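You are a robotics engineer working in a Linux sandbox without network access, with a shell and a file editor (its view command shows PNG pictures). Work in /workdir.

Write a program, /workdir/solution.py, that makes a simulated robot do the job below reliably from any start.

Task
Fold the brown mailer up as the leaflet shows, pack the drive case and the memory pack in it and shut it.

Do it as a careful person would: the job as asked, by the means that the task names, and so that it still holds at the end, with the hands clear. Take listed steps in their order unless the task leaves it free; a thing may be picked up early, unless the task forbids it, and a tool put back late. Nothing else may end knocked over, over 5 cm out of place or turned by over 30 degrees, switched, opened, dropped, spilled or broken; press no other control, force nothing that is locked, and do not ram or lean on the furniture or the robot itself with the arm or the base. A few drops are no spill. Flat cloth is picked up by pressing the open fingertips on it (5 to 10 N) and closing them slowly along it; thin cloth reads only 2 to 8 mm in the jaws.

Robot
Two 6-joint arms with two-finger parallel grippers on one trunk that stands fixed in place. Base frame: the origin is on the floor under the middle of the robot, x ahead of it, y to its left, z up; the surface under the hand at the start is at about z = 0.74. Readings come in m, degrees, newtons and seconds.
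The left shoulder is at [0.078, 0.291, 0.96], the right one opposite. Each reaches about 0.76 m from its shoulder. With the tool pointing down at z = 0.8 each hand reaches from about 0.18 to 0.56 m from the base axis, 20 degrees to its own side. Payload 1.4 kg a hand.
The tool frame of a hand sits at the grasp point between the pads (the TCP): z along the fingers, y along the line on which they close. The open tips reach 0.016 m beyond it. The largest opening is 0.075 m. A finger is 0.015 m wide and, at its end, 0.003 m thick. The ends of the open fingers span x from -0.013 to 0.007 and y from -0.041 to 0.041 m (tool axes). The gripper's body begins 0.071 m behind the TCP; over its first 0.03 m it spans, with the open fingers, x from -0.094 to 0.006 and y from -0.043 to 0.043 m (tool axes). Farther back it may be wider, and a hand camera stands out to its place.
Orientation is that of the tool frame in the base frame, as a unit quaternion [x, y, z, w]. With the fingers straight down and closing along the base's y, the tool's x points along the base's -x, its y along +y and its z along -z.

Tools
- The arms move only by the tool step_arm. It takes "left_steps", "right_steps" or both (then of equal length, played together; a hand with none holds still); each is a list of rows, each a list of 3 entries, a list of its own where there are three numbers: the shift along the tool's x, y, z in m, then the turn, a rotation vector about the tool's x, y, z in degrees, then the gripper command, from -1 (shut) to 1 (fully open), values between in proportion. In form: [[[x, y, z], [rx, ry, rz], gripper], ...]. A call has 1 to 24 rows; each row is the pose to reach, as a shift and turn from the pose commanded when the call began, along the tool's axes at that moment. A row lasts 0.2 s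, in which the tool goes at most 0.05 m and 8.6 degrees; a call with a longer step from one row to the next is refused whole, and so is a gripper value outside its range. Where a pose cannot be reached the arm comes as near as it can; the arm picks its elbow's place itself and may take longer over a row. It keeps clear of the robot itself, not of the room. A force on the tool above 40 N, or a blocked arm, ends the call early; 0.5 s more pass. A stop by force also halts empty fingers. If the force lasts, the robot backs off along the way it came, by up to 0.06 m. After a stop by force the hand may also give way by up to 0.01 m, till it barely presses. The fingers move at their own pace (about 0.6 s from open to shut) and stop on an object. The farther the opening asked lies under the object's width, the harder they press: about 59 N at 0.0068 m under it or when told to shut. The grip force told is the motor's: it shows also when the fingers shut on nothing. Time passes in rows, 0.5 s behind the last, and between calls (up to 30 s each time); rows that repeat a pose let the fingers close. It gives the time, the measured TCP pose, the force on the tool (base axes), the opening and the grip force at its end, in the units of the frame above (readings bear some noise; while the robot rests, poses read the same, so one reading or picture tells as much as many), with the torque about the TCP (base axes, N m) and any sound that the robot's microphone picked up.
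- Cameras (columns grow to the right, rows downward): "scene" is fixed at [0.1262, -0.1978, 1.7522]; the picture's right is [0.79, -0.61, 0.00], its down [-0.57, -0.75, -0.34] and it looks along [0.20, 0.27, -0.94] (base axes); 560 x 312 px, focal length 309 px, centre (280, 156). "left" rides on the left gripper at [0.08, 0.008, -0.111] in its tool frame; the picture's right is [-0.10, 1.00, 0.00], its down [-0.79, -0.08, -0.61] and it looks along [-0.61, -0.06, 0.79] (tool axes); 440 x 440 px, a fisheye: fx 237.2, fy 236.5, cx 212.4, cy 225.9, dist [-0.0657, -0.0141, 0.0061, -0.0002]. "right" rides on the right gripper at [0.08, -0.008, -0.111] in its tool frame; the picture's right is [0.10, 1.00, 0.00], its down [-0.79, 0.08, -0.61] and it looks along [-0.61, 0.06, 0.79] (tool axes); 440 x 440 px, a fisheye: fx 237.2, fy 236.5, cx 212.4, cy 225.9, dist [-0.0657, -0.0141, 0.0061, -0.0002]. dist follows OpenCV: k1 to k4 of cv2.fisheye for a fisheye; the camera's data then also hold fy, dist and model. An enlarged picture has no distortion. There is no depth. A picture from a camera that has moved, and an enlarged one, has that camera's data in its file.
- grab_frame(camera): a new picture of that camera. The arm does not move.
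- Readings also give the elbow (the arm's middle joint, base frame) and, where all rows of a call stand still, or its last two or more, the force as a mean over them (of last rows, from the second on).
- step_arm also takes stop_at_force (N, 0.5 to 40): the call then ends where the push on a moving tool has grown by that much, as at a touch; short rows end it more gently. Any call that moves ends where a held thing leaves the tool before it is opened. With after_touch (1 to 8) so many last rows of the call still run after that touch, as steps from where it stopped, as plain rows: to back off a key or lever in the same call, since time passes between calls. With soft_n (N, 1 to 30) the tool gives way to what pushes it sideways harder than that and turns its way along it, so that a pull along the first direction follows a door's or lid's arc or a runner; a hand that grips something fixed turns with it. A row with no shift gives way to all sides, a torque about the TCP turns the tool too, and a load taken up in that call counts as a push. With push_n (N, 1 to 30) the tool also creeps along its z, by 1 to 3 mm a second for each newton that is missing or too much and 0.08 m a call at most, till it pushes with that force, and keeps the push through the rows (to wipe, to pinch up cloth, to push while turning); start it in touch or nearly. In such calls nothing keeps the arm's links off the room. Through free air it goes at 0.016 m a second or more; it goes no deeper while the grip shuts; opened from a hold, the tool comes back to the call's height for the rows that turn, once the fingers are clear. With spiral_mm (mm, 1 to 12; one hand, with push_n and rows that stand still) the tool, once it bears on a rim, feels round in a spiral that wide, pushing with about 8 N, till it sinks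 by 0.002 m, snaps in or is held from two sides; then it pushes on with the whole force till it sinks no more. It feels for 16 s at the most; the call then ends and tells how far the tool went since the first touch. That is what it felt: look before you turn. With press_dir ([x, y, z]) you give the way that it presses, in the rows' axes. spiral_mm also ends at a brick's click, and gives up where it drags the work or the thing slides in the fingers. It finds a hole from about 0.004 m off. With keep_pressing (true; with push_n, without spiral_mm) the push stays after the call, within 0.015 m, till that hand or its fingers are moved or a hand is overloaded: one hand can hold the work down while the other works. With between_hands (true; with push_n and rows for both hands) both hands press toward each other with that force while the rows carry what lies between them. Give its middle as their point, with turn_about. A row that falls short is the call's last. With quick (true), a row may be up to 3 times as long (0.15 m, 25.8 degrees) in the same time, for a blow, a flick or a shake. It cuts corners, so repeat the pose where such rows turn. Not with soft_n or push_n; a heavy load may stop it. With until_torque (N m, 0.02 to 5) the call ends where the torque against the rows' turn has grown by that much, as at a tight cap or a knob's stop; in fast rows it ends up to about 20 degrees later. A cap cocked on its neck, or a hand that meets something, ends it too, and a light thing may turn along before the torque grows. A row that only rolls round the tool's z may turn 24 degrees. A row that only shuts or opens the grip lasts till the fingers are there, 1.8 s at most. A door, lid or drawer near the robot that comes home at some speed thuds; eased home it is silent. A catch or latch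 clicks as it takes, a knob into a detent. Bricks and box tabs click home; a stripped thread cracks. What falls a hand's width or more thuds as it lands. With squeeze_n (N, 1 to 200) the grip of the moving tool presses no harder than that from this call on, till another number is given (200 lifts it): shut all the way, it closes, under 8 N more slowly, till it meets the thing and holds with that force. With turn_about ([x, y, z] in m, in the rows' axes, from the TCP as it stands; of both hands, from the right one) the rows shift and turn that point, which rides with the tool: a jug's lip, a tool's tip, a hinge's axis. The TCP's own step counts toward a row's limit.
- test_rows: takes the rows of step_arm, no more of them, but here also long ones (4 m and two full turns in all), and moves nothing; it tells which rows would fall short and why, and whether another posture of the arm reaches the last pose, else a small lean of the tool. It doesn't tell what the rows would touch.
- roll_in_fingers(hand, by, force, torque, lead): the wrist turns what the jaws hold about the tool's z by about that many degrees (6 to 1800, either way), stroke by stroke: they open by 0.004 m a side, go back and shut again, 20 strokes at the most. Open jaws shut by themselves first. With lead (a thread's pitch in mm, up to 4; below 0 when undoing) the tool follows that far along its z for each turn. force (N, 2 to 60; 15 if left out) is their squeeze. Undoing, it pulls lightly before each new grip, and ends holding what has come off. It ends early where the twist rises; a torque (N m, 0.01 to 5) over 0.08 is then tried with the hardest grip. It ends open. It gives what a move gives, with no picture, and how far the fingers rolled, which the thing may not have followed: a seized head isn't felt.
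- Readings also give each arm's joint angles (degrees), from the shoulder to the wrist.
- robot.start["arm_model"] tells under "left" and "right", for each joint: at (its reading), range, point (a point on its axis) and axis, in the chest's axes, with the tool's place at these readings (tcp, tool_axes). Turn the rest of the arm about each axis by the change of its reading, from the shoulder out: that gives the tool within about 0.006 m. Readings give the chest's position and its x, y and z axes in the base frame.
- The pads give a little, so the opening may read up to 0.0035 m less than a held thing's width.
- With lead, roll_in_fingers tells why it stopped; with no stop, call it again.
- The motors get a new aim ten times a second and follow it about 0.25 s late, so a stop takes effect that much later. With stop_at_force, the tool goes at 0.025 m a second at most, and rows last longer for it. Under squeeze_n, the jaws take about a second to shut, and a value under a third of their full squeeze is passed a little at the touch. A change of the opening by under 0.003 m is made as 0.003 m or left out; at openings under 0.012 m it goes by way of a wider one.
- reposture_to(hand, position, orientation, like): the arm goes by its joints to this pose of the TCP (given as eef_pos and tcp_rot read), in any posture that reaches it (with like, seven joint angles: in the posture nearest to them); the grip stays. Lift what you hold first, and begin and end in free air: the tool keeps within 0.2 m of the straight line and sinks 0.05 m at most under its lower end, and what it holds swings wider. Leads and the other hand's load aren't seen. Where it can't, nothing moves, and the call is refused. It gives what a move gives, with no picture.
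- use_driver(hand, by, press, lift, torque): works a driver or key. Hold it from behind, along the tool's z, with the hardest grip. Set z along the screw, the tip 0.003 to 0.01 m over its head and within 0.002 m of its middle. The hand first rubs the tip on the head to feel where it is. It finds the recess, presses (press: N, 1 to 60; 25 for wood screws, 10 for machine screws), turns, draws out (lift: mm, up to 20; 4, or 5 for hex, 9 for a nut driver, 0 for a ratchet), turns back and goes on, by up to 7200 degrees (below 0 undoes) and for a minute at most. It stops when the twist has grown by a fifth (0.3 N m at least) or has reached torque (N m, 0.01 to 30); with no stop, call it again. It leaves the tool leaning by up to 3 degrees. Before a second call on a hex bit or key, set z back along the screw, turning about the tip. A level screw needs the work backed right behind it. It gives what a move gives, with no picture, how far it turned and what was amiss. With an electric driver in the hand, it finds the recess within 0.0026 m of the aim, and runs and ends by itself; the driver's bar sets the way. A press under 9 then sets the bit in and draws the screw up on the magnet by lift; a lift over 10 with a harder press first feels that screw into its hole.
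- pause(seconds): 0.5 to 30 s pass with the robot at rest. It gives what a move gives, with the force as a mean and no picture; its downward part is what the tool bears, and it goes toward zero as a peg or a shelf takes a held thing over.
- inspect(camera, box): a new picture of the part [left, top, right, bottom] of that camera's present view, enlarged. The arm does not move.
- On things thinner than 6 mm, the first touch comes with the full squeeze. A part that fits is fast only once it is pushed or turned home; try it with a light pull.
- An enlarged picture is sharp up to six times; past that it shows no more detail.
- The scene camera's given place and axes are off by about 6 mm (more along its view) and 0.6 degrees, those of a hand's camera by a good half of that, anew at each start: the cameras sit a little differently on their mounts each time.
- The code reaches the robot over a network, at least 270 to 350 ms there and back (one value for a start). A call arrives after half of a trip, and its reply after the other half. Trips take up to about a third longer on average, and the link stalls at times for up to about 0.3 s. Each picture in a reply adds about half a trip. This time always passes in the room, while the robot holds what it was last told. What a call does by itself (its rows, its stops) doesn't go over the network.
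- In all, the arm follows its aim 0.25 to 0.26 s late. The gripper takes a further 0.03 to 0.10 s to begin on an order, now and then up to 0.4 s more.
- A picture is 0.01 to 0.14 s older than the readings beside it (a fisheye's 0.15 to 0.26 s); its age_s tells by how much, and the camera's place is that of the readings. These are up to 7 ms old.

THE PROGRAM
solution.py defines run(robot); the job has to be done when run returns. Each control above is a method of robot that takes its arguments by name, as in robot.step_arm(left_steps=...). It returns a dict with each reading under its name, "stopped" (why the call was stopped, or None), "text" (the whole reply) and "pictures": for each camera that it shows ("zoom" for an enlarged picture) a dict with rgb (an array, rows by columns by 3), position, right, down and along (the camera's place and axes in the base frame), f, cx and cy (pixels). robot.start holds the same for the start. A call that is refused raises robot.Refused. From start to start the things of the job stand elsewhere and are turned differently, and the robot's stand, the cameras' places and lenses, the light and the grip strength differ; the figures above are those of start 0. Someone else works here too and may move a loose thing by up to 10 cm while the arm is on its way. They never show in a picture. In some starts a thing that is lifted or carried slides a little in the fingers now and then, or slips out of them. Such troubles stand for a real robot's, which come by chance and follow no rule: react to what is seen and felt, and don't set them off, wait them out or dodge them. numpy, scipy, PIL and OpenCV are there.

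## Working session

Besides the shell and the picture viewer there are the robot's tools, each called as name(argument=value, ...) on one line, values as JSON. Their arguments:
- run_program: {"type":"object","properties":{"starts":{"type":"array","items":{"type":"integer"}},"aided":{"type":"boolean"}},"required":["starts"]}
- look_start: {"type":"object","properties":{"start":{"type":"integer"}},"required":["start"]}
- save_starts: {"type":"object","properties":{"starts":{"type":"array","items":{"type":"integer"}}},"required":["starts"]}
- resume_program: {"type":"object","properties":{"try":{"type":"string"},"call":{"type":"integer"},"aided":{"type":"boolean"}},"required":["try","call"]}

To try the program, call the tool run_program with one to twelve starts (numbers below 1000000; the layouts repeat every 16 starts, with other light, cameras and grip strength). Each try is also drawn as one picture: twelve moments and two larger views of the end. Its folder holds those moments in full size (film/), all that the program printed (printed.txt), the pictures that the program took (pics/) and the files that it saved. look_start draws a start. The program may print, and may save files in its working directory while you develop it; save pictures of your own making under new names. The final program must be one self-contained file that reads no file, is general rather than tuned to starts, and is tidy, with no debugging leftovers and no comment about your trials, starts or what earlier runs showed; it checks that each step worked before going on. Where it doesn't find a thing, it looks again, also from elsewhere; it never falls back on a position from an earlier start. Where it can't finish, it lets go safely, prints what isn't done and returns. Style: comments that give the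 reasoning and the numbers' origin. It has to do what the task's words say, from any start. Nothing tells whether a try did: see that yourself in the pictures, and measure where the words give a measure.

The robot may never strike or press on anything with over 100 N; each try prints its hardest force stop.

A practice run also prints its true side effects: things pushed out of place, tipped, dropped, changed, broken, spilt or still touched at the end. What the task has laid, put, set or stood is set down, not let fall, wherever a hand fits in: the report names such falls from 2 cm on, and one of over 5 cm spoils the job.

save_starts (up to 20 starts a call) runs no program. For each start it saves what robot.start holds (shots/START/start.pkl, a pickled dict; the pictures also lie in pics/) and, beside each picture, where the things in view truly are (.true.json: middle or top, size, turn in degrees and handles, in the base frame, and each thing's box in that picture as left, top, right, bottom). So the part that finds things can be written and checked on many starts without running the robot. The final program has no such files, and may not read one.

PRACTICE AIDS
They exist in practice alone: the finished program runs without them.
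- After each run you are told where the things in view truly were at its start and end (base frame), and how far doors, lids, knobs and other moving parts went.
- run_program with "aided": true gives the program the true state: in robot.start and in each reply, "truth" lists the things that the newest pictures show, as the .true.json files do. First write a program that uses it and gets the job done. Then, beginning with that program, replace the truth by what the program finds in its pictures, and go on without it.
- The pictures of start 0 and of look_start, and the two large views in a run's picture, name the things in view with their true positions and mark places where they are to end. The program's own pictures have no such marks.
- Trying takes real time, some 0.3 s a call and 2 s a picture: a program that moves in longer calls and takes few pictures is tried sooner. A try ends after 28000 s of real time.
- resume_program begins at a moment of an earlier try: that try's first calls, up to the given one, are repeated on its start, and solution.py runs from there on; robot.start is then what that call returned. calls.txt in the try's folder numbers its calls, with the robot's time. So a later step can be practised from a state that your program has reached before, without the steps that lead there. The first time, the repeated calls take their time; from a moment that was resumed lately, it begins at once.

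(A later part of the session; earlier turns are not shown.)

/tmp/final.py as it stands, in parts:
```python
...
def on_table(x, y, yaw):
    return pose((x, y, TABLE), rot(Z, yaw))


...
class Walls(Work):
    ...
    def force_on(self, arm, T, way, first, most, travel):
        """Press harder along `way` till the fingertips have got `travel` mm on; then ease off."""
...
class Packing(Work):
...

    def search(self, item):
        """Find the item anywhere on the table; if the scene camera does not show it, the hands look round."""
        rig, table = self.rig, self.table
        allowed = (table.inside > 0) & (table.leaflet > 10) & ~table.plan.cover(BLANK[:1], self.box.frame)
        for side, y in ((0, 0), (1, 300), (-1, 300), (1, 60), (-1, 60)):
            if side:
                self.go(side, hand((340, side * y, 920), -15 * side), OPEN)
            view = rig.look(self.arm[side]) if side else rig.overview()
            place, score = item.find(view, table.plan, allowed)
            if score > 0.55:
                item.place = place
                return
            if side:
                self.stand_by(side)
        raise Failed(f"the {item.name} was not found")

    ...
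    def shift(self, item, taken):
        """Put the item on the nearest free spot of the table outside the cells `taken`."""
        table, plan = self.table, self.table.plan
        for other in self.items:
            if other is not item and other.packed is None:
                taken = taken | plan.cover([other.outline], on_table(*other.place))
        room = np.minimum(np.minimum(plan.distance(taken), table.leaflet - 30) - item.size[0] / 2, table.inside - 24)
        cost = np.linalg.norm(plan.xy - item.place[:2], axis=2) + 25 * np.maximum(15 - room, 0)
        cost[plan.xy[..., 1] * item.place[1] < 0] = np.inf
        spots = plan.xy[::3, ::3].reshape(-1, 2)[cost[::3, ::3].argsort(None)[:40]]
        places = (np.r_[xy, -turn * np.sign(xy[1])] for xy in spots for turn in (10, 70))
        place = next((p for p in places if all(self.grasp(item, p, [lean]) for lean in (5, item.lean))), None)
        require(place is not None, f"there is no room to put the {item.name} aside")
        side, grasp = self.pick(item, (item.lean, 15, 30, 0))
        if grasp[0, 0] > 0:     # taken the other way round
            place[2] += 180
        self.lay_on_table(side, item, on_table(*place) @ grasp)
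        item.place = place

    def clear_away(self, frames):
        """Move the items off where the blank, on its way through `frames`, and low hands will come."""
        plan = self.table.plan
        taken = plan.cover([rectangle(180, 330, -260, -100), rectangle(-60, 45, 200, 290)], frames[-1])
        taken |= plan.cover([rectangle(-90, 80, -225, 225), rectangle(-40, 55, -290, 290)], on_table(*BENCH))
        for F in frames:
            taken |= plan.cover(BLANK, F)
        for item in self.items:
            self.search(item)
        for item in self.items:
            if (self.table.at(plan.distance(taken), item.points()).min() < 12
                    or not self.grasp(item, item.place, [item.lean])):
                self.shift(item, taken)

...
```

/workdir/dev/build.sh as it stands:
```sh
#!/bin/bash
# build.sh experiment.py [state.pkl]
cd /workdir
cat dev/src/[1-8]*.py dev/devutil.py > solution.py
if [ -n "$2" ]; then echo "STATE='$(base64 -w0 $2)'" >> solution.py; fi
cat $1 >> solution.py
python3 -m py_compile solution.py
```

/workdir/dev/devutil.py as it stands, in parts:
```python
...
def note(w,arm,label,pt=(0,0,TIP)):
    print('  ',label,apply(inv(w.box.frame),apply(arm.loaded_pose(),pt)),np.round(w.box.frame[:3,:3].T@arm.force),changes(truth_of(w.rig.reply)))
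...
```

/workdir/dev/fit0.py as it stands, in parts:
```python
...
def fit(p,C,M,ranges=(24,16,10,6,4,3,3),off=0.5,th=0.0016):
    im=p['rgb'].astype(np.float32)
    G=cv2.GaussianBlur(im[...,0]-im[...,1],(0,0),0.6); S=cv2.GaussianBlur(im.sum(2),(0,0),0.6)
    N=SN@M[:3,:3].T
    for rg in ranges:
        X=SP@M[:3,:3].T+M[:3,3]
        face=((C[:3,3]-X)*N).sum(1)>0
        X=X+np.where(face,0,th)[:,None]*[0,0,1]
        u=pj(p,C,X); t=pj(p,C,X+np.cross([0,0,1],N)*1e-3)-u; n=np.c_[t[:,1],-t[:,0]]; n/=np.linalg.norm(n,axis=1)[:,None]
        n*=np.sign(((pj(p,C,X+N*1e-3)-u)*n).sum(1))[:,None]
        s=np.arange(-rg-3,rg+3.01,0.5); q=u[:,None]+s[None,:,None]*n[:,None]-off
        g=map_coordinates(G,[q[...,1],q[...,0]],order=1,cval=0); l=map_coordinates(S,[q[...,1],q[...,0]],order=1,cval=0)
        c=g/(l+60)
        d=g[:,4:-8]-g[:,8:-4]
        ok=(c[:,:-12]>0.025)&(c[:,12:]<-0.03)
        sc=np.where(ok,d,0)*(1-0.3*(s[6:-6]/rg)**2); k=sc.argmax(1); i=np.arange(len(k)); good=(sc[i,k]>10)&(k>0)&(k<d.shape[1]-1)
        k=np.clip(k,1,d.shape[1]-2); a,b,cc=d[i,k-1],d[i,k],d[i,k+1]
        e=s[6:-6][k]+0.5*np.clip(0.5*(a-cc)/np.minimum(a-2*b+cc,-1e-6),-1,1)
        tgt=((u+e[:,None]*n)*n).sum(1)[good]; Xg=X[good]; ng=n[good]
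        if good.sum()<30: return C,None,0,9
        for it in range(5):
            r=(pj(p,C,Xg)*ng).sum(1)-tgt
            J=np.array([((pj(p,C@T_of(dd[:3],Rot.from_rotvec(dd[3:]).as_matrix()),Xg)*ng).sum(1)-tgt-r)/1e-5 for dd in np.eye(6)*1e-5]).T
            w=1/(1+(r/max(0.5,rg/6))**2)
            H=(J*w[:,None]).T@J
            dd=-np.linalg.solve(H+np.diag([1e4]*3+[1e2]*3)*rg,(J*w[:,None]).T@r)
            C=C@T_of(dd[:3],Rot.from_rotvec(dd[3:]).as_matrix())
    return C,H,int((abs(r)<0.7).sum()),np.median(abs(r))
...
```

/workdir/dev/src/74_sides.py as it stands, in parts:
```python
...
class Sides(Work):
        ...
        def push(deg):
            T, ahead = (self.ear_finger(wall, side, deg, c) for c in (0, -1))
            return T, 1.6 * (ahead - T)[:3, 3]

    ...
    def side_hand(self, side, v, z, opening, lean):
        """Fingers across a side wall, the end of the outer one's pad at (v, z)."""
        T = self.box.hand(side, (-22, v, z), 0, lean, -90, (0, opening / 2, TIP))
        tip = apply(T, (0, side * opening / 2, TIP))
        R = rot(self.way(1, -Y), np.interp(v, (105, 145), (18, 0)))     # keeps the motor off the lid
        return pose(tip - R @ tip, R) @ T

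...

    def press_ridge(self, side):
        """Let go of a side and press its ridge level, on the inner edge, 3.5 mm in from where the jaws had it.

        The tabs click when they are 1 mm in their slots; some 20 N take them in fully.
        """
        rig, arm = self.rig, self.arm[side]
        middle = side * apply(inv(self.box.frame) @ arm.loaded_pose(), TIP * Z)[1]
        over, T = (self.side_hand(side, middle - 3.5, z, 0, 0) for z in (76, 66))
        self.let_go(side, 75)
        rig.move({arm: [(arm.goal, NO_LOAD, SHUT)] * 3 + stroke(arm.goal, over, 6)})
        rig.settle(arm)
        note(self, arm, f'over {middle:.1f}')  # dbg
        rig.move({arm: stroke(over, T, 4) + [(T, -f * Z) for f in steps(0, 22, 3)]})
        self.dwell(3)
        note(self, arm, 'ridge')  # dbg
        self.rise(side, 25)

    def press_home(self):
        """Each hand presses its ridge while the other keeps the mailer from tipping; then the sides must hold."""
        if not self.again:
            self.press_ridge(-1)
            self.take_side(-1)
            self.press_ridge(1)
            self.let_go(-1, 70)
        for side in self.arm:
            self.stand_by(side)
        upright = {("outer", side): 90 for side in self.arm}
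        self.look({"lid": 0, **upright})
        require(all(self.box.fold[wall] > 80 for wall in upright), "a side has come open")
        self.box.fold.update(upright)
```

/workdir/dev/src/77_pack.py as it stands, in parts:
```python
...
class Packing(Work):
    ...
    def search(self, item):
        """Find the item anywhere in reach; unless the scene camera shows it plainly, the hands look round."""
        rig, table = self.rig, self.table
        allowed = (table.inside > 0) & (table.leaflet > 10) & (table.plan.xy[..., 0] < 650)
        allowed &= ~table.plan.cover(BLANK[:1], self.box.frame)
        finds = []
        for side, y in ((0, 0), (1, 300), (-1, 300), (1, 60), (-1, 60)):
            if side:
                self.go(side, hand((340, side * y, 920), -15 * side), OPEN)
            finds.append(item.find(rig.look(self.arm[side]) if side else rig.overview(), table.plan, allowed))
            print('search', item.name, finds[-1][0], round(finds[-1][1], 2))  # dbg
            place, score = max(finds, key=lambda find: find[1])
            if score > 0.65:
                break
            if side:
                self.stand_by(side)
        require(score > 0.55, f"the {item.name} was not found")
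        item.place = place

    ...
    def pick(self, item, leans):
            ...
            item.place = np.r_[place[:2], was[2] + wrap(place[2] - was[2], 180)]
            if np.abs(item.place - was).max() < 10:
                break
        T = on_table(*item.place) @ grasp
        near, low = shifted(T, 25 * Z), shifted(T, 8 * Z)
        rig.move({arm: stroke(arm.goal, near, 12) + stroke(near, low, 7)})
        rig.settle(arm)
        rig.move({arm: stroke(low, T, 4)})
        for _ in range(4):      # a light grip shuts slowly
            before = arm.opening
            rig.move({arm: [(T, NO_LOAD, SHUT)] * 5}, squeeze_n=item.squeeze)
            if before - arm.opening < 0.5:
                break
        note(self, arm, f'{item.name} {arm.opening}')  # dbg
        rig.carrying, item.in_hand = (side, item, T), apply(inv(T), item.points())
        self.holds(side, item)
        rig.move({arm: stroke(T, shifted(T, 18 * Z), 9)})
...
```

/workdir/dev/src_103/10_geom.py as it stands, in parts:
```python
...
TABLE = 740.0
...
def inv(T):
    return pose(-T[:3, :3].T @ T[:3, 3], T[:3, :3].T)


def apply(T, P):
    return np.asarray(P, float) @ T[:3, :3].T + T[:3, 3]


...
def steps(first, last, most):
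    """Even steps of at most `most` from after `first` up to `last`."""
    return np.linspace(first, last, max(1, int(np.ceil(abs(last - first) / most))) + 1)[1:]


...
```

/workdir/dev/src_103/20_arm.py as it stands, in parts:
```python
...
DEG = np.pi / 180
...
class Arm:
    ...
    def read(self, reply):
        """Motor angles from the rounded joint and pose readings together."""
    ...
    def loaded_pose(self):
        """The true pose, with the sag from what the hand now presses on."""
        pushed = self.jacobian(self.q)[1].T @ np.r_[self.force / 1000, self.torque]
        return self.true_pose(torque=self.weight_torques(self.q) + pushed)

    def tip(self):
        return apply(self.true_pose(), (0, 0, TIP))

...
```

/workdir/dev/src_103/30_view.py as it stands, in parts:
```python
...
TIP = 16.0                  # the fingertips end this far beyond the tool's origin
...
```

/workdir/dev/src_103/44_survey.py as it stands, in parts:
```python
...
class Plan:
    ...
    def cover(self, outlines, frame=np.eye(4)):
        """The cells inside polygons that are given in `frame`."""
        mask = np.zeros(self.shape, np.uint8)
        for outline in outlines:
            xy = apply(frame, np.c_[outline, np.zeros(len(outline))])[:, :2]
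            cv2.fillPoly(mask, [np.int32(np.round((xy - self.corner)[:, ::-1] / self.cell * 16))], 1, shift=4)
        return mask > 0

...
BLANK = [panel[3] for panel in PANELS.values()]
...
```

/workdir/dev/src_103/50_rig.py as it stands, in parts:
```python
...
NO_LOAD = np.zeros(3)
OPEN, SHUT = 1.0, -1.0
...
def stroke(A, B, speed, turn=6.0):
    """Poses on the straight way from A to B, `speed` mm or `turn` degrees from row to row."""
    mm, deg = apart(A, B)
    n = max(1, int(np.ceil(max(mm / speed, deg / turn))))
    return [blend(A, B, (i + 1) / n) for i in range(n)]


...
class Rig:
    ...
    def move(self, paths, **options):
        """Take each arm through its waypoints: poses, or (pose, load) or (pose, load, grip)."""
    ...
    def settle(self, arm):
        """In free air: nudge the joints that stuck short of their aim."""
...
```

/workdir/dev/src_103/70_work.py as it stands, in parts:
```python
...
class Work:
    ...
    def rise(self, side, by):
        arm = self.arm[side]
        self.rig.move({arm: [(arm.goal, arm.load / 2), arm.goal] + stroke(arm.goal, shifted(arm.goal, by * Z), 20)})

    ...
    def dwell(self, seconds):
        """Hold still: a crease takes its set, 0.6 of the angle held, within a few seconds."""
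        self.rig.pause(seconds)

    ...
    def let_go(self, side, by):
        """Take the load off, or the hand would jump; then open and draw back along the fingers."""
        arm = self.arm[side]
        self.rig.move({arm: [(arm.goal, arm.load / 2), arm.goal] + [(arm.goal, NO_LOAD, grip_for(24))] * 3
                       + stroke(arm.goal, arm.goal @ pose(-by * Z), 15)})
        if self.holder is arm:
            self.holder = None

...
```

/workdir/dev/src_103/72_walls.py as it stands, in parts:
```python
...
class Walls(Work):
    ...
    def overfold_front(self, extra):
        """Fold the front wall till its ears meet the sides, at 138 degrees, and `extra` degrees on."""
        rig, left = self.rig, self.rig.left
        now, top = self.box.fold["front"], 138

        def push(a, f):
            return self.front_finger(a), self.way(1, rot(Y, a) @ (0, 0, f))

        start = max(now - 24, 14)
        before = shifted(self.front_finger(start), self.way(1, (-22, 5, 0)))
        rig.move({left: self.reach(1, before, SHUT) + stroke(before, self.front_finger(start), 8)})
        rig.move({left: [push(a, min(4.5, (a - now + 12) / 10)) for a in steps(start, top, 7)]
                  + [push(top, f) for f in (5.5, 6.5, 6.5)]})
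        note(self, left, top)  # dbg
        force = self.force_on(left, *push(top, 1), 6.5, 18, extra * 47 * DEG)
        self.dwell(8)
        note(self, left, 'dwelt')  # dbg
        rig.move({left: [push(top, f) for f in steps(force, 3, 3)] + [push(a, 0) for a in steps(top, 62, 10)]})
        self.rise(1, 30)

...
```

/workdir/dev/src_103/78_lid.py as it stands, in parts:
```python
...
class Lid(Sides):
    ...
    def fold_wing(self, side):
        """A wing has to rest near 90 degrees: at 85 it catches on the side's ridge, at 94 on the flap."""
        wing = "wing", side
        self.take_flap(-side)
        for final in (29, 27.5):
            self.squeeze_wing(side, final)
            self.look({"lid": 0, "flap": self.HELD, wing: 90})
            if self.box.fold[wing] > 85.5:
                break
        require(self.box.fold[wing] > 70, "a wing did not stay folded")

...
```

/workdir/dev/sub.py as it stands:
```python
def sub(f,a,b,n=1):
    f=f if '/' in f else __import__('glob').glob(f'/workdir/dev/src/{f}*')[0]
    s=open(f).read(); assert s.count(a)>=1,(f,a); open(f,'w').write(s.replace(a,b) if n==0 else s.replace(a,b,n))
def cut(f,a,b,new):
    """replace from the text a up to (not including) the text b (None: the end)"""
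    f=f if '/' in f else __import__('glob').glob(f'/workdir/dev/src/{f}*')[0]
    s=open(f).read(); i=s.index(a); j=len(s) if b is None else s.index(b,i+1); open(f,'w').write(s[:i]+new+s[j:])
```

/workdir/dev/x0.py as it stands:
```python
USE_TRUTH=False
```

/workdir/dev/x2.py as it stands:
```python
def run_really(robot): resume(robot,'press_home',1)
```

```bash
cd /workdir; cat > /tmp/p.py <<'EOF'
exec(open('/workdir/dev/sub.py').read())
cut('74','    def press_ridge(self, side):','    def press_home','''    def press_ridge(self, side):
        """Let go of a side and press its ridge level, on the inner edge; if the tips slip off it, farther out.

        The tabs click when they are 1 mm in their slots; some 20 N take them in fully.
        """
        rig, arm = self.rig, self.arm[side]
        middle = side * apply(inv(self.box.frame) @ arm.loaded_pose(), TIP * Z)[1]
        self.let_go(side, 75)
        rig.move({arm: [(arm.goal, NO_LOAD, SHUT)] * 3})
        for inward in (3.5, 1):
            over, T = (self.side_hand(side, middle - inward, z, 0, 0) for z in (76, 66))
            rig.move({arm: stroke(arm.goal, over, 6)})
            rig.settle(arm)
            note(self, arm, f'over {middle:.1f}')  # dbg
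            rig.move({arm: stroke(over, T, 4) + [(T, -f * Z) for f in steps(0, 22, 3)]})
            self.dwell(3)
            note(self, arm, 'ridge')  # dbg
            on_it = arm.tip()[2] > TABLE + 54
            self.rise(side, 25)
            if on_it:
                break

''')
sub('78','for final in (29, 27.5):','for final in (27.5, 26.5):')
sub('78','at 85 it catches on the side\'s ridge, at 94 on the flap','at 86 it catches on the side\'s ridge, at 95 on the flap')
sub('72','*push(top, 1), 6.5, 18, extra * 47 * DEG)','*push(top, 1), 6.5, 5 + extra, extra * 47 * DEG)     # 16 N may shift the mailer')
sub('80','in range(4):','in range(5):')
EOF
python3 /tmp/p.py; grep -n "again" dev/src/*.py | cut -c1-150; grep -n -A6 "def tip(" dev/src/20_arm.py; sed -n '/--- make_room/,/--- crease/p' runs/105_start303/out.txt | cut -c1-170
```

```text
dev/src/30_view.py:21:        # so their sum tells the green mat (near -0.55) from all else (over -0.25). Judged against
dev/src/30_view.py:31:        # Brightness is judged against the mat nearby, as the light is uneven.
dev/src/30_view.py:84:    """The same for a dark finger against anything lighter."""
dev/src/46_fit.py:20:        # The floor and the leaflet's drawings are brown too, so brown counts only against the mat.
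dev/src/46_fit.py:110:    if odd[3:].any():       # the search tends to hide a panel that does not stand against the mat
dev/src/60_calib.py:111:            print(f"Calibrating again: {why}.")
dev/src/70_work.py:15:        self.again = 0                          # how often the present step has failed
dev/src/70_work.py:132:    def against(self, T, force):
dev/src/70_work.py:142:            paths[self.holder] = [self.against(T, force) for T, force, _ in path]
dev/src/72_walls.py:110:        """Tip the blank by its left side, and let it down again on the right hand's fingers."""
dev/src/72_walls.py:161:        """The left hand's shut fingers against the outside of the front wall."""
dev/src/72_walls.py:212:        if self.again:
dev/src/72_walls.py:221:            self.open_side(1, 56 + 4 * self.again, 7 + self.again)
dev/src/72_walls.py:245:        return 9 + 3 * self.again * (self.box.fold[wall] > 70)
dev/src/72_walls.py:249:        if self.again:
dev/src/72_walls.py:262:        if self.again:
dev/src/74_sides.py:18:        """Shut fingers against the outside of an ear that is folded by `deg`."""
dev/src/74_sides.py:154:            if self.again:
dev/src/74_sides.py:230:        if not self.again:
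dev/src/77_pack.py:167:        if self.again and not self.lies_inside(item, 1 if self.again % 2 else -1, level):
dev/src/78_lid.py:6:    The lid has no catch: it stays shut because the flap springs against the front wall. So the
dev/src/78_lid.py:89:        if self.again:
dev/src/78_lid.py:246:        force = -5.2 * Z        # under 4 N the lid rises so far that the flap may come out again
dev/src/78_lid.py:263:        if self.again:
dev/src/80_run.py:28:        for self.again in range(5):
163:    def tip(self):
164-        return apply(self.true_pose(), (0, 0, TIP))
165-
166-    def tip_error(self):
167-        return self.tip() - apply(self.goal, (0, 0, TIP))
168-
169-    def give(self, q, load):
--- make_room t=77 call 42
search memory pack [315.1 306.2   8. ] 0.43
search memory pack [304.7 316.    8.5] 0.58
search memory pack [ 294.5 -357.3  -47. ] 0.85
search drive case [306.7 309.9   7.5] 0.79
shift memory pack [ 294.5 -357.3  -47. ] [ 296. -368.   70.]
over memory pack [ 293.7 -358.5  -47. ] 0.8 [ 0.5 -0.4 -0.1]
   memory pack 42.8 [-197.5 -119.7    1.7] [-1.  2.  2.] 
stopped: stopped in row 19 (right hand): the held thing left the tool; the commanded pose is now the measured one
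Trouble in making room round the mailer: stopped in row 19 (right hand): the held thing left the tool; the commanded pose is now the measured one.
  TROUBLE at ['make_room', 'clear_away', 'shift', 'lay_on_table', 'move'] call 60
adrift left [ 0.   0.3  0.   0.1  0.2 -0. ] [ 0.4  0.9 -0.6  0.4  0.5  0.4]
adrift right [ 0.1  0.1  0.1 -0.1  0.2  0.1] [ 0.3  1.  -0.7  0.5  0.5  0.4]
search memory pack [315.8 306.6   8. ] 0.43
search memory pack [303.4 316.5   8.5] 0.58
search memory pack [ 293.9 -362.4   53. ] 0.84
search drive case [306.8 309.7   8. ] 0.78
shift memory pack [ 293.9 -362.4   53. ] [ 296. -368.   70.]
over memory pack [ 294.2 -362.6   53.2] 0.79 [ 0.9 -0.4  0. ]
   memory pack 43.0 [-197.  -125.4    2. ] [0. 1. 3.] 
   down [-201.6 -129.     2.1] [-1.  1.  5.] 
--- crease t=166 call 91
```

```bash
cd /workdir; cat > /tmp/p.py <<'EOF'
exec(open('/workdir/dev/sub.py').read())
sub('72','''        force = self.force_on(left, *push(top, 1), 6.5, 5 + extra, extra * 47 * DEG)     # 16 N may shift the mailer
''','''        most = 18 if self.again else 14     # from 16 N on the mailer may slide
        force = self.force_on(left, *push(top, 1), 6.5, most, extra * 47 * DEG)
''')
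sub('77','''        allowed &= ~table.plan.cover(BLANK[:1], self.box.frame)
''','''        allowed &= ~table.plan.cover(BLANK[:1], self.box.frame) & ~self.under_other(item)
''')
sub('77','''    def search(self, item):
''','''    def under_other(self, item):
        """The cells of the table that the other item is known to lie on."""
        other, plan = self.items[item is self.items[0]], self.table.plan
        if other.place is None:
            return np.zeros(plan.shape, bool)
        return plan.cover([other.outline], on_table(*other.place))

    def search(self, item):
''')
sub('77','''        table, plan = self.table, self.table.plan
        for other in self.items:
            if other is not item and other.packed is None:
                taken = taken | plan.cover([other.outline], on_table(*other.place))
''','''        table, plan, taken = self.table, self.table.plan, taken | self.under_other(item)
''')
sub('77','''        for item in self.items:
            self.search(item)
''','''        for item in reversed(self.items):       # the case first: where it shines, it may pass for the pack
            self.search(item)
''')
EOF
python3 /tmp/p.py; grep -n -A10 "def cover" dev/src/44_survey.py; export OMP_NUM_THREADS=1; (timeout 500 python3 dev/dry.py 15 2>&1 | tail -5) & (timeout 500 python3 dev/dry.py 0 2>&1 | tail -5) & (timeout 500 python3 dev/dry.py 9 2>&1 | tail -5); wait; python3 dev/final.py /tmp/f.py; dev/build.sh dev/x2.py runs/105_start305/press_home.pkl
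```

```text
16:    def cover(self, outlines, frame=np.eye(4)):
17-        """The cells inside polygons that are given in `frame`."""
18-        mask = np.zeros(self.shape, np.uint8)
19-        for outline in outlines:
20-            xy = apply(frame, np.c_[outline, np.zeros(len(outline))])[:, :2]
21-            cv2.fillPoly(mask, [np.int32(np.round((xy - self.corner)[:, ::-1] / self.cell * 16))], 1, shift=4)
22-        return mask > 0
23-
24-    def distance(self, mask):
25-        """How far each cell is from the mask."""
26-        return cv2.distanceTransform(np.uint8(~mask), cv2.DIST_L2, 5) * self.cell
0 375 mem->[ 320. -284.  250.] {'squeeze_wing/r/miss': -1}
9 340 mem->[ 332. -464.   70.] dri->[308. 292. -10.] {'squeeze_wing/r/miss': -1}
15 335 {'squeeze_wing/r/miss': -1}
unused ['_', '__init__', 'run']
undefined []
2507 lines; long: []
```

resume_program(try="105_start305", call=314, aided=true)

```text
start 305: the program ran to its end; ended at 678 s after 27 calls; force stops 1, the hardest at 40 N; side effects: none; picture: runs/106_start305/film.png
truly, at the start (base frame, m): brown mailer middle [0.447, -0.158, 0.741], turned -55.0 degrees; drive case middle [0.471, 0.293, 0.748], turned -29.0 degrees; brown mailer inside top [0.45, -0.156, 0.743], turned -55.0 degrees; memory pack middle [0.501, -0.435, 0.748], turned -10.0 degrees; brown mailer right front ear middle [0.444, -0.299, 0.741], turned to -0.0 degrees (shut 90.0, open 0.0)
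truly, at the end (base frame, m): brown mailer middle [0.419, -0.001, 0.741], turned -90.0 degrees; drive case middle [0.525, 0.331, 0.748], turned -11.0 degrees; brown mailer inside top [0.423, -0.001, 0.743], turned -90.0 degrees; memory pack middle [0.501, -0.435, 0.748], turned -10.0 degrees; brown mailer left lid wing middle [0.473, 0.104, 0.855], turned to 1.4 degrees (shut 90.0, open 0.0); brown mailer right lid wing middle [0.475, -0.105, 0.855], turned to 0.0 degrees (shut 90.0, open 0.0); brown mailer left wall top middle [0.419, 0.09, 0.802], turned to 93.7 degrees (shut 90.0, open 0.0); brown mailer right wall top middle [0.419, -0.091, 0.802], turned to 91.5 degrees (shut 90.0, open 0.0); brown mailer left outer wall middle [0.419, 0.093, 0.772], turned to 89.6 degrees (shut 90.0, open 0.0); brown mailer left inner wall middle [0.419, 0.086, 0.772], turned to 85.6 degrees (shut 90.0, open 0.0); brown mailer right outer wall middle [0.419, -0.094, 0.772], turned to 89.5 degrees (shut 90.0, open 0.0); brown mailer right inner wall middle [0.419, -0.087, 0.772], turned to 87.8 degrees (shut 90.0, open 0.0); brown mailer lid middle [0.474, 0.0, 0.855], turned to 0.5 degrees (shut 90.0, open 0.0); brown mailer tuck flap middle [0.475, 0.0, 0.934], turned to 0.1 degrees (shut 90.0, open 0.0); brown mailer back wall middle [0.474, 0.0, 0.772], turned to 89.1 degrees (shut 90.0, open 0.0); brown mailer front wall middle [0.365, -0.001, 0.772], turned to 89.2 degrees (shut 90.0, open 0.0)
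truly, parts that move: brown mailer right front ear turns from 90 (shut) to 0 (open) degrees: -0 at the start, -31.6 to 143.4 on the way, 89.5 at the end; brown mailer front wall turns from 90 (shut) to 0 (open) degrees: 0 at the start, 0 to 148 on the way, 89.2 at the end; brown mailer right outer wall turns from 90 (shut) to 0 (open) degrees: -0 at the start, -0 to 90.4 on the way, 89.5 at the end; brown mailer right wall top turns from 90 (shut) to 0 (open) degrees: 0 at the start, 0 to 99.8 on the way, 91.5 at the end; brown mailer right inner wall turns from 90 (shut) to 0 (open) degrees: 0 at the start, 0 to 110.2 on the way, 87.8 at the end; brown mailer left front ear turns from 90 (shut) to 0 (open) degrees: -0 at the start, -31.6 to 141.6 on the way, 89.5 at the end; brown mailer right back ear turns from 90 (shut) to 0 (open) degrees: 0 at the start, -25.3 to 148.5 on the way, 89.5 at the end; brown mailer left back ear turns from 90 (shut) to 0 (open) degrees: 0 at the start, -25.3 to 139.3 on the way, 89.5 at the end
The mailer is folded, packed and shut.
```

```bash
cd /workdir; cat runs/106_start305/out.txt
```

```text
--- press_home t=0 call 0
   over 86.3 [-24.8 -86.3  73.5] [ 0. -1. -0.] front=89 feL=90 beL=90 outerL=90 topL=81 innerL=100 feR=90 beR=90 outerR=90 topR=80 innerR=100
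   ridge [-21.3 -82.7  64.8] [-0.  0. 21.] topR=95 innerR=86
   deep [-26.5 -98.6  12.5] [-1. -1.  1.] 
   shut 8.4 [-23.2 -86.1  12.8] [ 1.  2. -0.] topR=93 innerR=88
   over 92.5 [-22.   89.   75.8] [-1.  1.  0.] 
   ridge [-23.3  89.   64.3] [-0. -0. 21.] topL=95 innerL=86
L1 Job.press_home+10 [421.1   5.5   0.9] err [ 0.8 -0.4  0.1] lid:2 outerL:88(-1) outerR:88(-1) q 0.91 | 
The mailer is folded, packed and shut.
```

```bash
cd /workdir; dev/build.sh dev/x0.py; rm -rf dev/src_107; cp -r dev/src dev/src_107
```

```text
(no output)
```

run_program(starts=[312,313,314,315,316,317,318,319,320,321,322,323], aided=true)

```text
start 312: the program ran to its end; ended at 960 s after 457 calls; force stops 0; side effects: none; picture: runs/107_start312/film.png
truly, at the start (base frame, m): brown mailer middle [0.458, -0.07, 0.741], turned -81.0 degrees; drive case middle [0.533, 0.308, 0.748], turned 57.0 degrees; brown mailer inside top [0.462, -0.069, 0.743], turned -81.0 degrees; memory pack middle [0.542, -0.396, 0.748], turned 146.0 degrees; brown mailer right front ear middle [0.394, -0.195, 0.741], turned to -0.0 degrees (shut 90.0, open 0.0); brown mailer left front ear middle [0.358, 0.029, 0.741], turned to -0.0 degrees (shut 90.0, open 0.0); brown mailer right outer wall middle [0.478, -0.192, 0.741], turned to -0.0 degrees (shut 90.0, open 0.0); brown mailer right wall top middle [0.484, -0.226, 0.741], turned to 0.0 degrees (shut 90.0, open 0.0); brown mailer front wall middle [0.375, -0.083, 0.741], turned to 0.0 degrees (shut 90.0, open 0.0); brown mailer left inner wall middle [0.427, 0.119, 0.741], turned to 0.0 degrees (shut 90.0, open 0.0); brown mailer left wall top middle [0.433, 0.086, 0.741], turned to 0.0 degrees (shut 90.0, open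 0.0); brown mailer right inner wall middle [0.489, -0.258, 0.741], turned to 0.0 degrees (shut 90.0, open 0.0); brown mailer left outer wall middle [0.438, 0.053, 0.741], turned to -0.0 degrees (shut 90.0, open 0.0); brown mailer right back ear middle [0.558, -0.169, 0.741], turned to 0.0 degrees (shut 90.0, open 0.0); brown mailer left back ear middle [0.522, 0.056, 0.741], turned to 0.0 degrees (shut 90.0, open 0.0); brown mailer back wall middle [0.542, -0.056, 0.741], turned to -0.0 degrees (shut 90.0, open 0.0)
truly, at the end (base frame, m): brown mailer middle [0.424, 0.011, 0.741], turned -89.0 degrees; brown mailer right wall top middle [0.426, -0.079, 0.802], turned to 91.7 degrees (shut 90.0, open 0.0); brown mailer right outer wall middle [0.426, -0.082, 0.772], turned to 89.5 degrees (shut 90.0, open 0.0); brown mailer left wall top middle [0.422, 0.101, 0.802], turned to 92.8 degrees (shut 90.0, open 0.0); brown mailer right lid wing middle [0.427, -0.071, 0.778], turned to 90.5 degrees (shut 90.0, open 0.0); brown mailer right inner wall middle [0.426, -0.075, 0.772], turned to 87.7 degrees (shut 90.0, open 0.0); brown mailer left outer wall middle [0.422, 0.105, 0.772], turned to 89.6 degrees (shut 90.0, open 0.0); brown mailer left inner wall middle [0.422, 0.098, 0.772], turned to 86.5 degrees (shut 90.0, open 0.0); brown mailer left lid wing middle [0.423, 0.093, 0.778], turned to 91.1 degrees (shut 90.0, open 0.0); brown mailer lid middle [0.425, 0.011, 0.8], turned to 91.3 degrees (shut 90.0, open 0.0); brown mailer back wall middle [0.478, 0.012, 0.772], turned to 91.2 degrees (shut 90.0, open 0.0); brown mailer tuck flap middle [0.373, 0.01, 0.771], turned to 88.3 degrees (shut 90.0, open 0.0); brown mailer front wall middle [0.37, 0.01, 0.772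], turned to 89.2 degrees (shut 90.0, open 0.0); mailer leaflet middle [0.9, -0.077, 0.873], turned -94.0 degrees
truly, parts that move: brown mailer right front ear turns from 90 (shut) to 0 (open) degrees: -0 at the start, -25.5 to 141.8 on the way, 89.5 at the end; brown mailer left front ear turns from 90 (shut) to 0 (open) degrees: -0 at the start, -25.5 to 141.3 on the way, 89.5 at the end; brown mailer right outer wall turns from 90 (shut) to 0 (open) degrees: -0 at the start, -0 to 90.4 on the way, 89.5 at the end; brown mailer right wall top turns from 90 (shut) to 0 (open) degrees: 0 at the start, 0 to 98.9 on the way, 91.7 at the end; brown mailer front wall turns from 90 (shut) to 0 (open) degrees: 0 at the start, 0 to 145.5 on the way, 89.2 at the end; brown mailer left inner wall turns from 90 (shut) to 0 (open) degrees: 0 at the start, 0 to 112.1 on the way, 86.5 at the end; brown mailer left wall top turns from 90 (shut) to 0 (open) degrees: 0 at the start, 0 to 96.2 on the way, 92.8 at the end; brown mailer right inner wall turns from 90 (shut) to 0 (open) degrees: 0 at the start, 0 to 110.6 on the way, 87.7 at the end
The mailer is folded, packed and shut.

start 313: the program ran to its end; ended at 1001 s after 484 calls; force stops 0; side effects: none; picture: runs/107_start313/film.png
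truly, at the start (base frame, m): brown mailer middle [0.341, -0.098, 0.741], turned -129.0 degrees; drive case middle [0.426, 0.233, 0.748], turned 14.0 degrees; brown mailer inside top [0.344, -0.101, 0.743], turned -129.0 degrees; memory pack middle [0.328, -0.467, 0.748], turned -17.0 degrees; brown mailer left front ear middle [0.348, 0.042, 0.741], turned to -0.0 degrees (shut 90.0, open 0.0); brown mailer front wall middle [0.276, -0.045, 0.741], turned to 0.0 degrees (shut 90.0, open 0.0); brown mailer left outer wall middle [0.419, -0.002, 0.741], turned to -0.0 degrees (shut 90.0, open 0.0); brown mailer right back ear middle [0.333, -0.239, 0.741], turned to 0.0 degrees (shut 90.0, open 0.0); brown mailer right wall top middle [0.241, -0.221, 0.741], turned to 0.0 degrees (shut 90.0, open 0.0); brown mailer right outer wall middle [0.262, -0.194, 0.741], turned to -0.0 degrees (shut 90.0, open 0.0); brown mailer right inner wall middle [0.22, -0.246, 0.741], turned to 0.0 degrees (shut 90.0, open 0.0); brown mailer left wall top middle [0.441, 0.024, 0.741], turned to 0.0 degrees (shut 90.0, open 0.0); brown mailer right front ear middle [0.204, -0.134, 0.741], turned to -0.0 degrees (shut 90.0, open 0.0); brown mailer right lid wing middle [0.405, -0.286, 0.741], turned to 0.0 degrees (shut 90.0, open 0.0); brown mailer left inner wall middle [0.462, 0.049, 0.741], turned to 0.0 degrees (shut 90.0, open 0.0); brown mailer back wall middle [0.406, -0.152, 0.741], turned to -0.0 degrees (shut 90.0, open 0.0)
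truly, at the end (base frame, m): brown mailer middle [0.433, -0.001, 0.741], turned -89.0 degrees; brown mailer right wall top middle [0.435, -0.091, 0.802], turned to 91.9 degrees (shut 90.0, open 0.0); brown mailer right outer wall middle [0.435, -0.094, 0.772], turned to 89.6 degrees (shut 90.0, open 0.0); brown mailer right lid wing middle [0.435, -0.082, 0.778], turned to 90.5 degrees (shut 90.0, open 0.0); brown mailer right inner wall middle [0.435, -0.087, 0.772], turned to 87.4 degrees (shut 90.0, open 0.0); brown mailer left wall top middle [0.43, 0.09, 0.802], turned to 93.6 degrees (shut 90.0, open 0.0); brown mailer left outer wall middle [0.43, 0.093, 0.772], turned to 89.6 degrees (shut 90.0, open 0.0); brown mailer left inner wall middle [0.431, 0.086, 0.772], turned to 85.7 degrees (shut 90.0, open 0.0); brown mailer left lid wing middle [0.432, 0.081, 0.778], turned to 91.5 degrees (shut 90.0, open 0.0); brown mailer lid middle [0.433, -0.001, 0.8], turned to 91.3 degrees (shut 90.0, open 0.0); brown mailer back wall middle [0.486, 0.001, 0.772], turned to 91.2 degrees (shut 90.0, open 0.0); mailer leaflet middle [0.723, -0.141, 0.873], turned -98.0 degrees; brown mailer tuck flap middle [0.381, -0.002, 0.771], turned to 88.3 degrees (shut 90.0, open 0.0); brown mailer front wall middle [0.378, -0.002, 0.772], turned to 89.2 degrees (shut 90.0, open 0.0)
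truly, parts that move: brown mailer left front ear turns from 90 (shut) to 0 (open) degrees: -0 at the start, -23.1 to 143 on the way, 89.5 at the end; brown mailer front wall turns from 90 (shut) to 0 (open) degrees: 0 at the start, 0 to 144.7 on the way, 89.2 at the end; brown mailer left outer wall turns from 90 (shut) to 0 (open) degrees: -0 at the start, -0.1 to 90.4 on the way, 89.6 at the end; brown mailer right back ear turns from 90 (shut) to 0 (open) degrees: 0 at the start, -22.5 to 145 on the way, 89.5 at the end; brown mailer right wall top turns from 90 (shut) to 0 (open) degrees: 0 at the start, 0 to 98.9 on the way, 91.9 at the end; brown mailer right outer wall turns from 90 (shut) to 0 (open) degrees: -0 at the start, -0 to 90.4 on the way, 89.6 at the end; brown mailer right inner wall turns from 90 (shut) to 0 (open) degrees: 0 at the start, -0.1 to 107.2 on the way, 87.4 at the end; brown mailer left wall top turns from 90 (shut) to 0 (open) degrees: 0 at the start, 0 to 97.8 on the way, 93.6 at the end
The mailer is folded, packed and shut.

start 314: the program ran to its end; ended at 937 s after 456 calls; force stops 0; side effects: none; picture: runs/107_start314/film.png
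truly, at the start (base frame, m): brown mailer middle [0.337, 0.064, 0.741], turned -111.0 degrees; drive case middle [0.361, 0.39, 0.748], turned -5.0 degrees; brown mailer inside top [0.341, 0.062, 0.743], turned -111.0 degrees; memory pack middle [0.409, -0.26, 0.748], turned 80.0 degrees; brown mailer left front ear middle [0.3, 0.2, 0.741], turned to -0.0 degrees (shut 90.0, open 0.0); brown mailer left wall top middle [0.393, 0.212, 0.741], turned to 0.0 degrees (shut 90.0, open 0.0); brown mailer left inner wall middle [0.405, 0.243, 0.741], turned to 0.0 degrees (shut 90.0, open 0.0); brown mailer left outer wall middle [0.381, 0.18, 0.741], turned to -0.0 degrees (shut 90.0, open 0.0); brown mailer right outer wall middle [0.293, -0.052, 0.741], turned to -0.0 degrees (shut 90.0, open 0.0); brown mailer right wall top middle [0.281, -0.084, 0.741], turned to 0.0 degrees (shut 90.0, open 0.0); brown mailer front wall middle [0.258, 0.094, 0.741], turned to 0.0 degrees (shut 90.0, open 0.0); brown mailer right inner wall middle [0.269, -0.115, 0.741], turned to 0.0 degrees (shut 90.0, open 0.0); brown mailer right front ear middle [0.219, -0.013, 0.741], turned to -0.0 degrees (shut 90.0, open 0.0); brown mailer left back ear middle [0.455, 0.141, 0.741], turned to 0.0 degrees (shut 90.0, open 0.0); brown mailer right back ear middle [0.375, -0.072, 0.741], turned to 0.0 degrees (shut 90.0, open 0.0); brown mailer back wall middle [0.416, 0.034, 0.741], turned to -0.0 degrees (shut 90.0, open 0.0)
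truly, at the end (base frame, m): brown mailer right wall top middle [0.43, -0.093, 0.802], turned to 91.3 degrees (shut 90.0, open 0.0); brown mailer right outer wall middle [0.43, -0.097, 0.772], turned to 89.5 degrees (shut 90.0, open 0.0); brown mailer right lid wing middle [0.43, -0.085, 0.778], turned to 89.2 degrees (shut 90.0, open 0.0); brown mailer right inner wall middle [0.429, -0.089, 0.772], turned to 88.0 degrees (shut 90.0, open 0.0); brown mailer left wall top middle [0.423, 0.087, 0.802], turned to 93.6 degrees (shut 90.0, open 0.0); brown mailer left outer wall middle [0.423, 0.09, 0.772], turned to 89.6 degrees (shut 90.0, open 0.0); brown mailer left inner wall middle [0.423, 0.083, 0.772], turned to 85.7 degrees (shut 90.0, open 0.0); brown mailer left lid wing middle [0.424, 0.079, 0.778], turned to 90.6 degrees (shut 90.0, open 0.0); brown mailer lid middle [0.427, -0.003, 0.8], turned to 91.3 degrees (shut 90.0, open 0.0); brown mailer back wall middle [0.48, -0.001, 0.772], turned to 91.2 degrees (shut 90.0, open 0.0); brown mailer tuck flap middle [0.375, -0.005, 0.771], turned to 88.3 degrees (shut 90.0, open 0.0); brown mailer front wall middle [0.372, -0.005, 0.772], turned to 89.2 degrees (shut 90.0, open 0.0); mailer leaflet middle [0.747, 0.031, 0.873], turned -89.0 degrees
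truly, parts that move: brown mailer left front ear turns from 90 (shut) to 0 (open) degrees: -0 at the start, -24.4 to 144.9 on the way, 89.5 at the end; brown mailer left wall top turns from 90 (shut) to 0 (open) degrees: 0 at the start, 0 to 98.1 on the way, 93.6 at the end; brown mailer left inner wall turns from 90 (shut) to 0 (open) degrees: 0 at the start, 0 to 108.1 on the way, 85.7 at the end; brown mailer left outer wall turns from 90 (shut) to 0 (open) degrees: -0 at the start, -0.1 to 90.4 on the way, 89.6 at the end; brown mailer right outer wall turns from 90 (shut) to 0 (open) degrees: -0 at the start, -0 to 90.4 on the way, 89.5 at the end; brown mailer right wall top turns from 90 (shut) to 0 (open) degrees: 0 at the start, 0 to 99.9 on the way, 91.3 at the end; brown mailer front wall turns from 90 (shut) to 0 (open) degrees: 0 at the start, 0 to 145.2 on the way, 89.2 at the end; brown mailer right inner wall turns from 90 (shut) to 0 (open) degrees: 0 at the start, 0 to 106.1 on the way, 88 at the end
The mailer is folded, packed and shut.

start 315: the program ran to its end; ended at 905 s after 462 calls; force stops 0; side effects: none; picture: runs/107_start315/film.png
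truly, at the start (base frame, m): brown mailer middle [0.366, -0.089, 0.741], turned -58.0 degrees; drive case middle [0.458, 0.315, 0.748], turned 44.0 degrees; brown mailer inside top [0.37, -0.087, 0.743], turned -58.0 degrees; memory pack middle [0.424, -0.356, 0.748], turned -37.0 degrees; brown mailer left inner wall middle [0.265, 0.073, 0.741], turned to 0.0 degrees (shut 90.0, open 0.0); brown mailer left wall top middle [0.283, 0.044, 0.741], turned to 0.0 degrees (shut 90.0, open 0.0); brown mailer left back ear middle [0.377, 0.051, 0.741], turned to 0.0 degrees (shut 90.0, open 0.0); brown mailer left outer wall middle [0.301, 0.016, 0.741], turned to -0.0 degrees (shut 90.0, open 0.0); brown mailer left lid wing middle [0.453, 0.088, 0.741], turned to 0.0 degrees (shut 90.0, open 0.0); brown mailer left front ear middle [0.236, -0.037, 0.741], turned to -0.0 degrees (shut 90.0, open 0.0); brown mailer back wall middle [0.438, -0.045, 0.741], turned to -0.0 degrees (shut 90.0, open 0.0); brown mailer lid middle [0.508, -0.001, 0.741], turned to -0.0 degrees (shut 90.0, open 0.0); brown mailer front wall middle [0.295, -0.134, 0.741], turned to 0.0 degrees (shut 90.0, open 0.0); brown mailer tuck flap middle [0.575, 0.041, 0.741], turned to -0.0 degrees (shut 90.0, open 0.0); brown mailer right back ear middle [0.497, -0.142, 0.741], turned to 0.0 degrees (shut 90.0, open 0.0); brown mailer right lid wing middle [0.564, -0.089, 0.741], turned to 0.0 degrees (shut 90.0, open 0.0)
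truly, at the end (base frame, m): brown mailer right wall top middle [0.431, -0.09, 0.802], turned to 91.7 degrees (shut 90.0, open 0.0); brown mailer right outer wall middle [0.431, -0.093, 0.772], turned to 89.5 degrees (shut 90.0, open 0.0); brown mailer right lid wing middle [0.432, -0.081, 0.778], turned to 90.5 degrees (shut 90.0, open 0.0); brown mailer right inner wall middle [0.431, -0.086, 0.772], turned to 87.6 degrees (shut 90.0, open 0.0); brown mailer left wall top middle [0.431, 0.091, 0.802], turned to 93.6 degrees (shut 90.0, open 0.0); brown mailer left outer wall middle [0.431, 0.094, 0.772], turned to 89.6 degrees (shut 90.0, open 0.0); brown mailer left inner wall middle [0.431, 0.087, 0.772], turned to 85.7 degrees (shut 90.0, open 0.0); brown mailer left lid wing middle [0.432, 0.083, 0.778], turned to 89.2 degrees (shut 90.0, open 0.0); brown mailer lid middle [0.431, 0.0, 0.8], turned to 91.3 degrees (shut 90.0, open 0.0); brown mailer back wall middle [0.484, 0.0, 0.772], turned to 91.2 degrees (shut 90.0, open 0.0); brown mailer tuck flap middle [0.38, 0.001, 0.771], turned to 88.2 degrees (shut 90.0, open 0.0); brown mailer front wall middle [0.377, 0.001, 0.772], turned to 89.2 degrees (shut 90.0, open 0.0); mailer leaflet middle [0.792, 0.071, 0.873], turned -85.0 degrees
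truly, parts that move: brown mailer left inner wall turns from 90 (shut) to 0 (open) degrees: 0 at the start, 0 to 109.2 on the way, 85.7 at the end; brown mailer left wall top turns from 90 (shut) to 0 (open) degrees: 0 at the start, 0 to 97.6 on the way, 93.6 at the end; brown mailer left back ear turns from 90 (shut) to 0 (open) degrees: 0 at the start, -23.5 to 140.2 on the way, 89.5 at the end; brown mailer left outer wall turns from 90 (shut) to 0 (open) degrees: -0 at the start, -0.1 to 90.4 on the way, 89.6 at the end; brown mailer left lid wing turns from 90 (shut) to 0 (open) degrees: 0 at the start, 0 to 152.2 on the way, 89.2 at the end; brown mailer left front ear turns from 90 (shut) to 0 (open) degrees: -0 at the start, -22.4 to 141.6 on the way, 89.5 at the end; brown mailer back wall turns from 90 (shut) to 0 (open) degrees: -0 at the start, -0.1 to 146.2 on the way, 91.2 at the end; brown mailer lid turns from 90 (shut) to 0 (open) degrees: -0 at the start, -2.1 to 91.4 on the way, 91.3 at the end
The mailer is folded, packed and shut.

start 316: the program ran to its end; ended at 997 s after 476 calls; force stops 0; side effects: none; picture: runs/107_start316/film.png
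truly, at the start (base frame, m): brown mailer middle [0.459, -0.015, 0.741], turned -79.0 degrees; drive case middle [0.56, 0.254, 0.748], turned -172.0 degrees; brown mailer inside top [0.462, -0.014, 0.743], turned -79.0 degrees; memory pack middle [0.519, -0.3, 0.748], turned -61.0 degrees; brown mailer right front ear middle [0.398, -0.142, 0.741], turned to -0.0 degrees (shut 90.0, open 0.0); brown mailer right inner wall middle [0.495, -0.202, 0.741], turned to 0.0 degrees (shut 90.0, open 0.0); brown mailer left inner wall middle [0.422, 0.173, 0.741], turned to 0.0 degrees (shut 90.0, open 0.0); brown mailer right wall top middle [0.488, -0.17, 0.741], turned to 0.0 degrees (shut 90.0, open 0.0); brown mailer left wall top middle [0.429, 0.14, 0.741], turned to 0.0 degrees (shut 90.0, open 0.0)
truly, at the end (base frame, m): brown mailer middle [0.434, -0.001, 0.741], turned -90.0 degrees; brown mailer right wall top middle [0.435, -0.091, 0.802], turned to 91.5 degrees (shut 90.0, open 0.0); brown mailer right outer wall middle [0.435, -0.095, 0.772], turned to 89.5 degrees (shut 90.0, open 0.0); brown mailer right inner wall middle [0.435, -0.087, 0.772], turned to 87.9 degrees (shut 90.0, open 0.0); brown mailer right lid wing middle [0.436, -0.083, 0.778], turned to 91.3 degrees (shut 90.0, open 0.0); brown mailer left wall top middle [0.434, 0.089, 0.802], turned to 93.6 degrees (shut 90.0, open 0.0); brown mailer left outer wall middle [0.434, 0.092, 0.772], turned to 89.6 degrees (shut 90.0, open 0.0); brown mailer left inner wall middle [0.434, 0.085, 0.772], turned to 85.7 degrees (shut 90.0, open 0.0); brown mailer left lid wing middle [0.435, 0.081, 0.778], turned to 89.0 degrees (shut 90.0, open 0.0); brown mailer lid middle [0.435, -0.001, 0.8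], turned to 91.3 degrees (shut 90.0, open 0.0); brown mailer back wall middle [0.488, -0.001, 0.772], turned to 91.2 degrees (shut 90.0, open 0.0); brown mailer tuck flap middle [0.383, -0.001, 0.771], turned to 88.3 degrees (shut 90.0, open 0.0); brown mailer front wall middle [0.38, -0.002, 0.772], turned to 89.2 degrees (shut 90.0, open 0.0); mailer leaflet middle [0.886, -0.057, 0.873], turned -90.0 degrees
truly, parts that move: brown mailer right front ear turns from 90 (shut) to 0 (open) degrees: -0 at the start, -22.6 to 141.5 on the way, 89.5 at the end; brown mailer right inner wall turns from 90 (shut) to 0 (open) degrees: 0 at the start, 0 to 110.9 on the way, 87.9 at the end; brown mailer left inner wall turns from 90 (shut) to 0 (open) degrees: 0 at the start, 0 to 108.8 on the way, 85.7 at the end; brown mailer right wall top turns from 90 (shut) to 0 (open) degrees: 0 at the start, 0 to 99 on the way, 91.5 at the end; brown mailer left wall top turns from 90 (shut) to 0 (open) degrees: 0 at the start, 0 to 97.5 on the way, 93.6 at the end; brown mailer right outer wall turns from 90 (shut) to 0 (open) degrees: -0 at the start, -0 to 90.4 on the way, 89.5 at the end; brown mailer left front ear turns from 90 (shut) to 0 (open) degrees: -0 at the start, -22.6 to 141.9 on the way, 89.5 at the end; brown mailer left outer wall turns from 90 (shut) to 0 (open) degrees: -0 at the start, -0.1 to 90.4 on the way, 89.6 at the end
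The mailer is folded, packed and shut.

start 317: the program ran to its end; ended at 924 s after 471 calls; force stops 0; side effects: none; picture: runs/107_start317/film.png
truly, at the start (base frame, m): brown mailer middle [0.335, 0.01, 0.741], turned -63.0 degrees; drive case middle [0.351, 0.369, 0.748], turned 11.0 degrees; brown mailer inside top [0.339, 0.012, 0.743], turned -63.0 degrees; memory pack middle [0.344, -0.303, 0.748], turned 70.0 degrees; brown mailer left back ear middle [0.359, 0.149, 0.741], turned to 0.0 degrees (shut 90.0, open 0.0); brown mailer left wall top middle [0.265, 0.151, 0.741], turned to 0.0 degrees (shut 90.0, open 0.0); brown mailer left outer wall middle [0.28, 0.121, 0.741], turned to -0.0 degrees (shut 90.0, open 0.0); brown mailer left lid wing middle [0.439, 0.178, 0.741], turned to 0.0 degrees (shut 90.0, open 0.0); brown mailer left inner wall middle [0.25, 0.181, 0.741], turned to 0.0 degrees (shut 90.0, open 0.0); brown mailer right front ear middle [0.312, -0.129, 0.741], turned to -0.0 degrees (shut 90.0, open 0.0); brown mailer right outer wall middle [0.391, -0.101, 0.741], turned to -0.0 degrees (shut 90.0, open 0.0); brown mailer back wall middle [0.411, 0.048, 0.741], turned to -0.0 degrees (shut 90.0, open 0.0); brown mailer right wall top middle [0.406, -0.131, 0.741], turned to 0.0 degrees (shut 90.0, open 0.0); brown mailer front wall middle [0.26, -0.028, 0.741], turned to 0.0 degrees (shut 90.0, open 0.0); brown mailer right inner wall middle [0.421, -0.161, 0.741], turned to 0.0 degrees (shut 90.0, open 0.0); brown mailer lid middle [0.485, 0.085, 0.741], turned to -0.0 degrees (shut 90.0, open 0.0)
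truly, at the end (base frame, m): brown mailer right wall top middle [0.425, -0.089, 0.802], turned to 91.5 degrees (shut 90.0, open 0.0); brown mailer right outer wall middle [0.425, -0.093, 0.772], turned to 89.5 degrees (shut 90.0, open 0.0); brown mailer right lid wing middle [0.426, -0.081, 0.778], turned to 90.2 degrees (shut 90.0, open 0.0); brown mailer right inner wall middle [0.425, -0.086, 0.772], turned to 87.8 degrees (shut 90.0, open 0.0); brown mailer left wall top middle [0.422, 0.091, 0.802], turned to 92.8 degrees (shut 90.0, open 0.0); brown mailer left outer wall middle [0.422, 0.094, 0.772], turned to 89.6 degrees (shut 90.0, open 0.0); brown mailer left inner wall middle [0.422, 0.087, 0.772], turned to 86.5 degrees (shut 90.0, open 0.0); brown mailer left lid wing middle [0.423, 0.082, 0.778], turned to 91.4 degrees (shut 90.0, open 0.0); brown mailer lid middle [0.424, 0.001, 0.8], turned to 91.3 degrees (shut 90.0, open 0.0); brown mailer back wall middle [0.477, 0.002, 0.772], turned to 91.2 degrees (shut 90.0, open 0.0); brown mailer tuck flap middle [0.372, 0.0, 0.771], turned to 88.3 degrees (shut 90.0, open 0.0); brown mailer front wall middle [0.369, 0.0, 0.772], turned to 89.2 degrees (shut 90.0, open 0.0); mailer leaflet middle [0.732, 0.102, 0.873], turned -91.0 degrees
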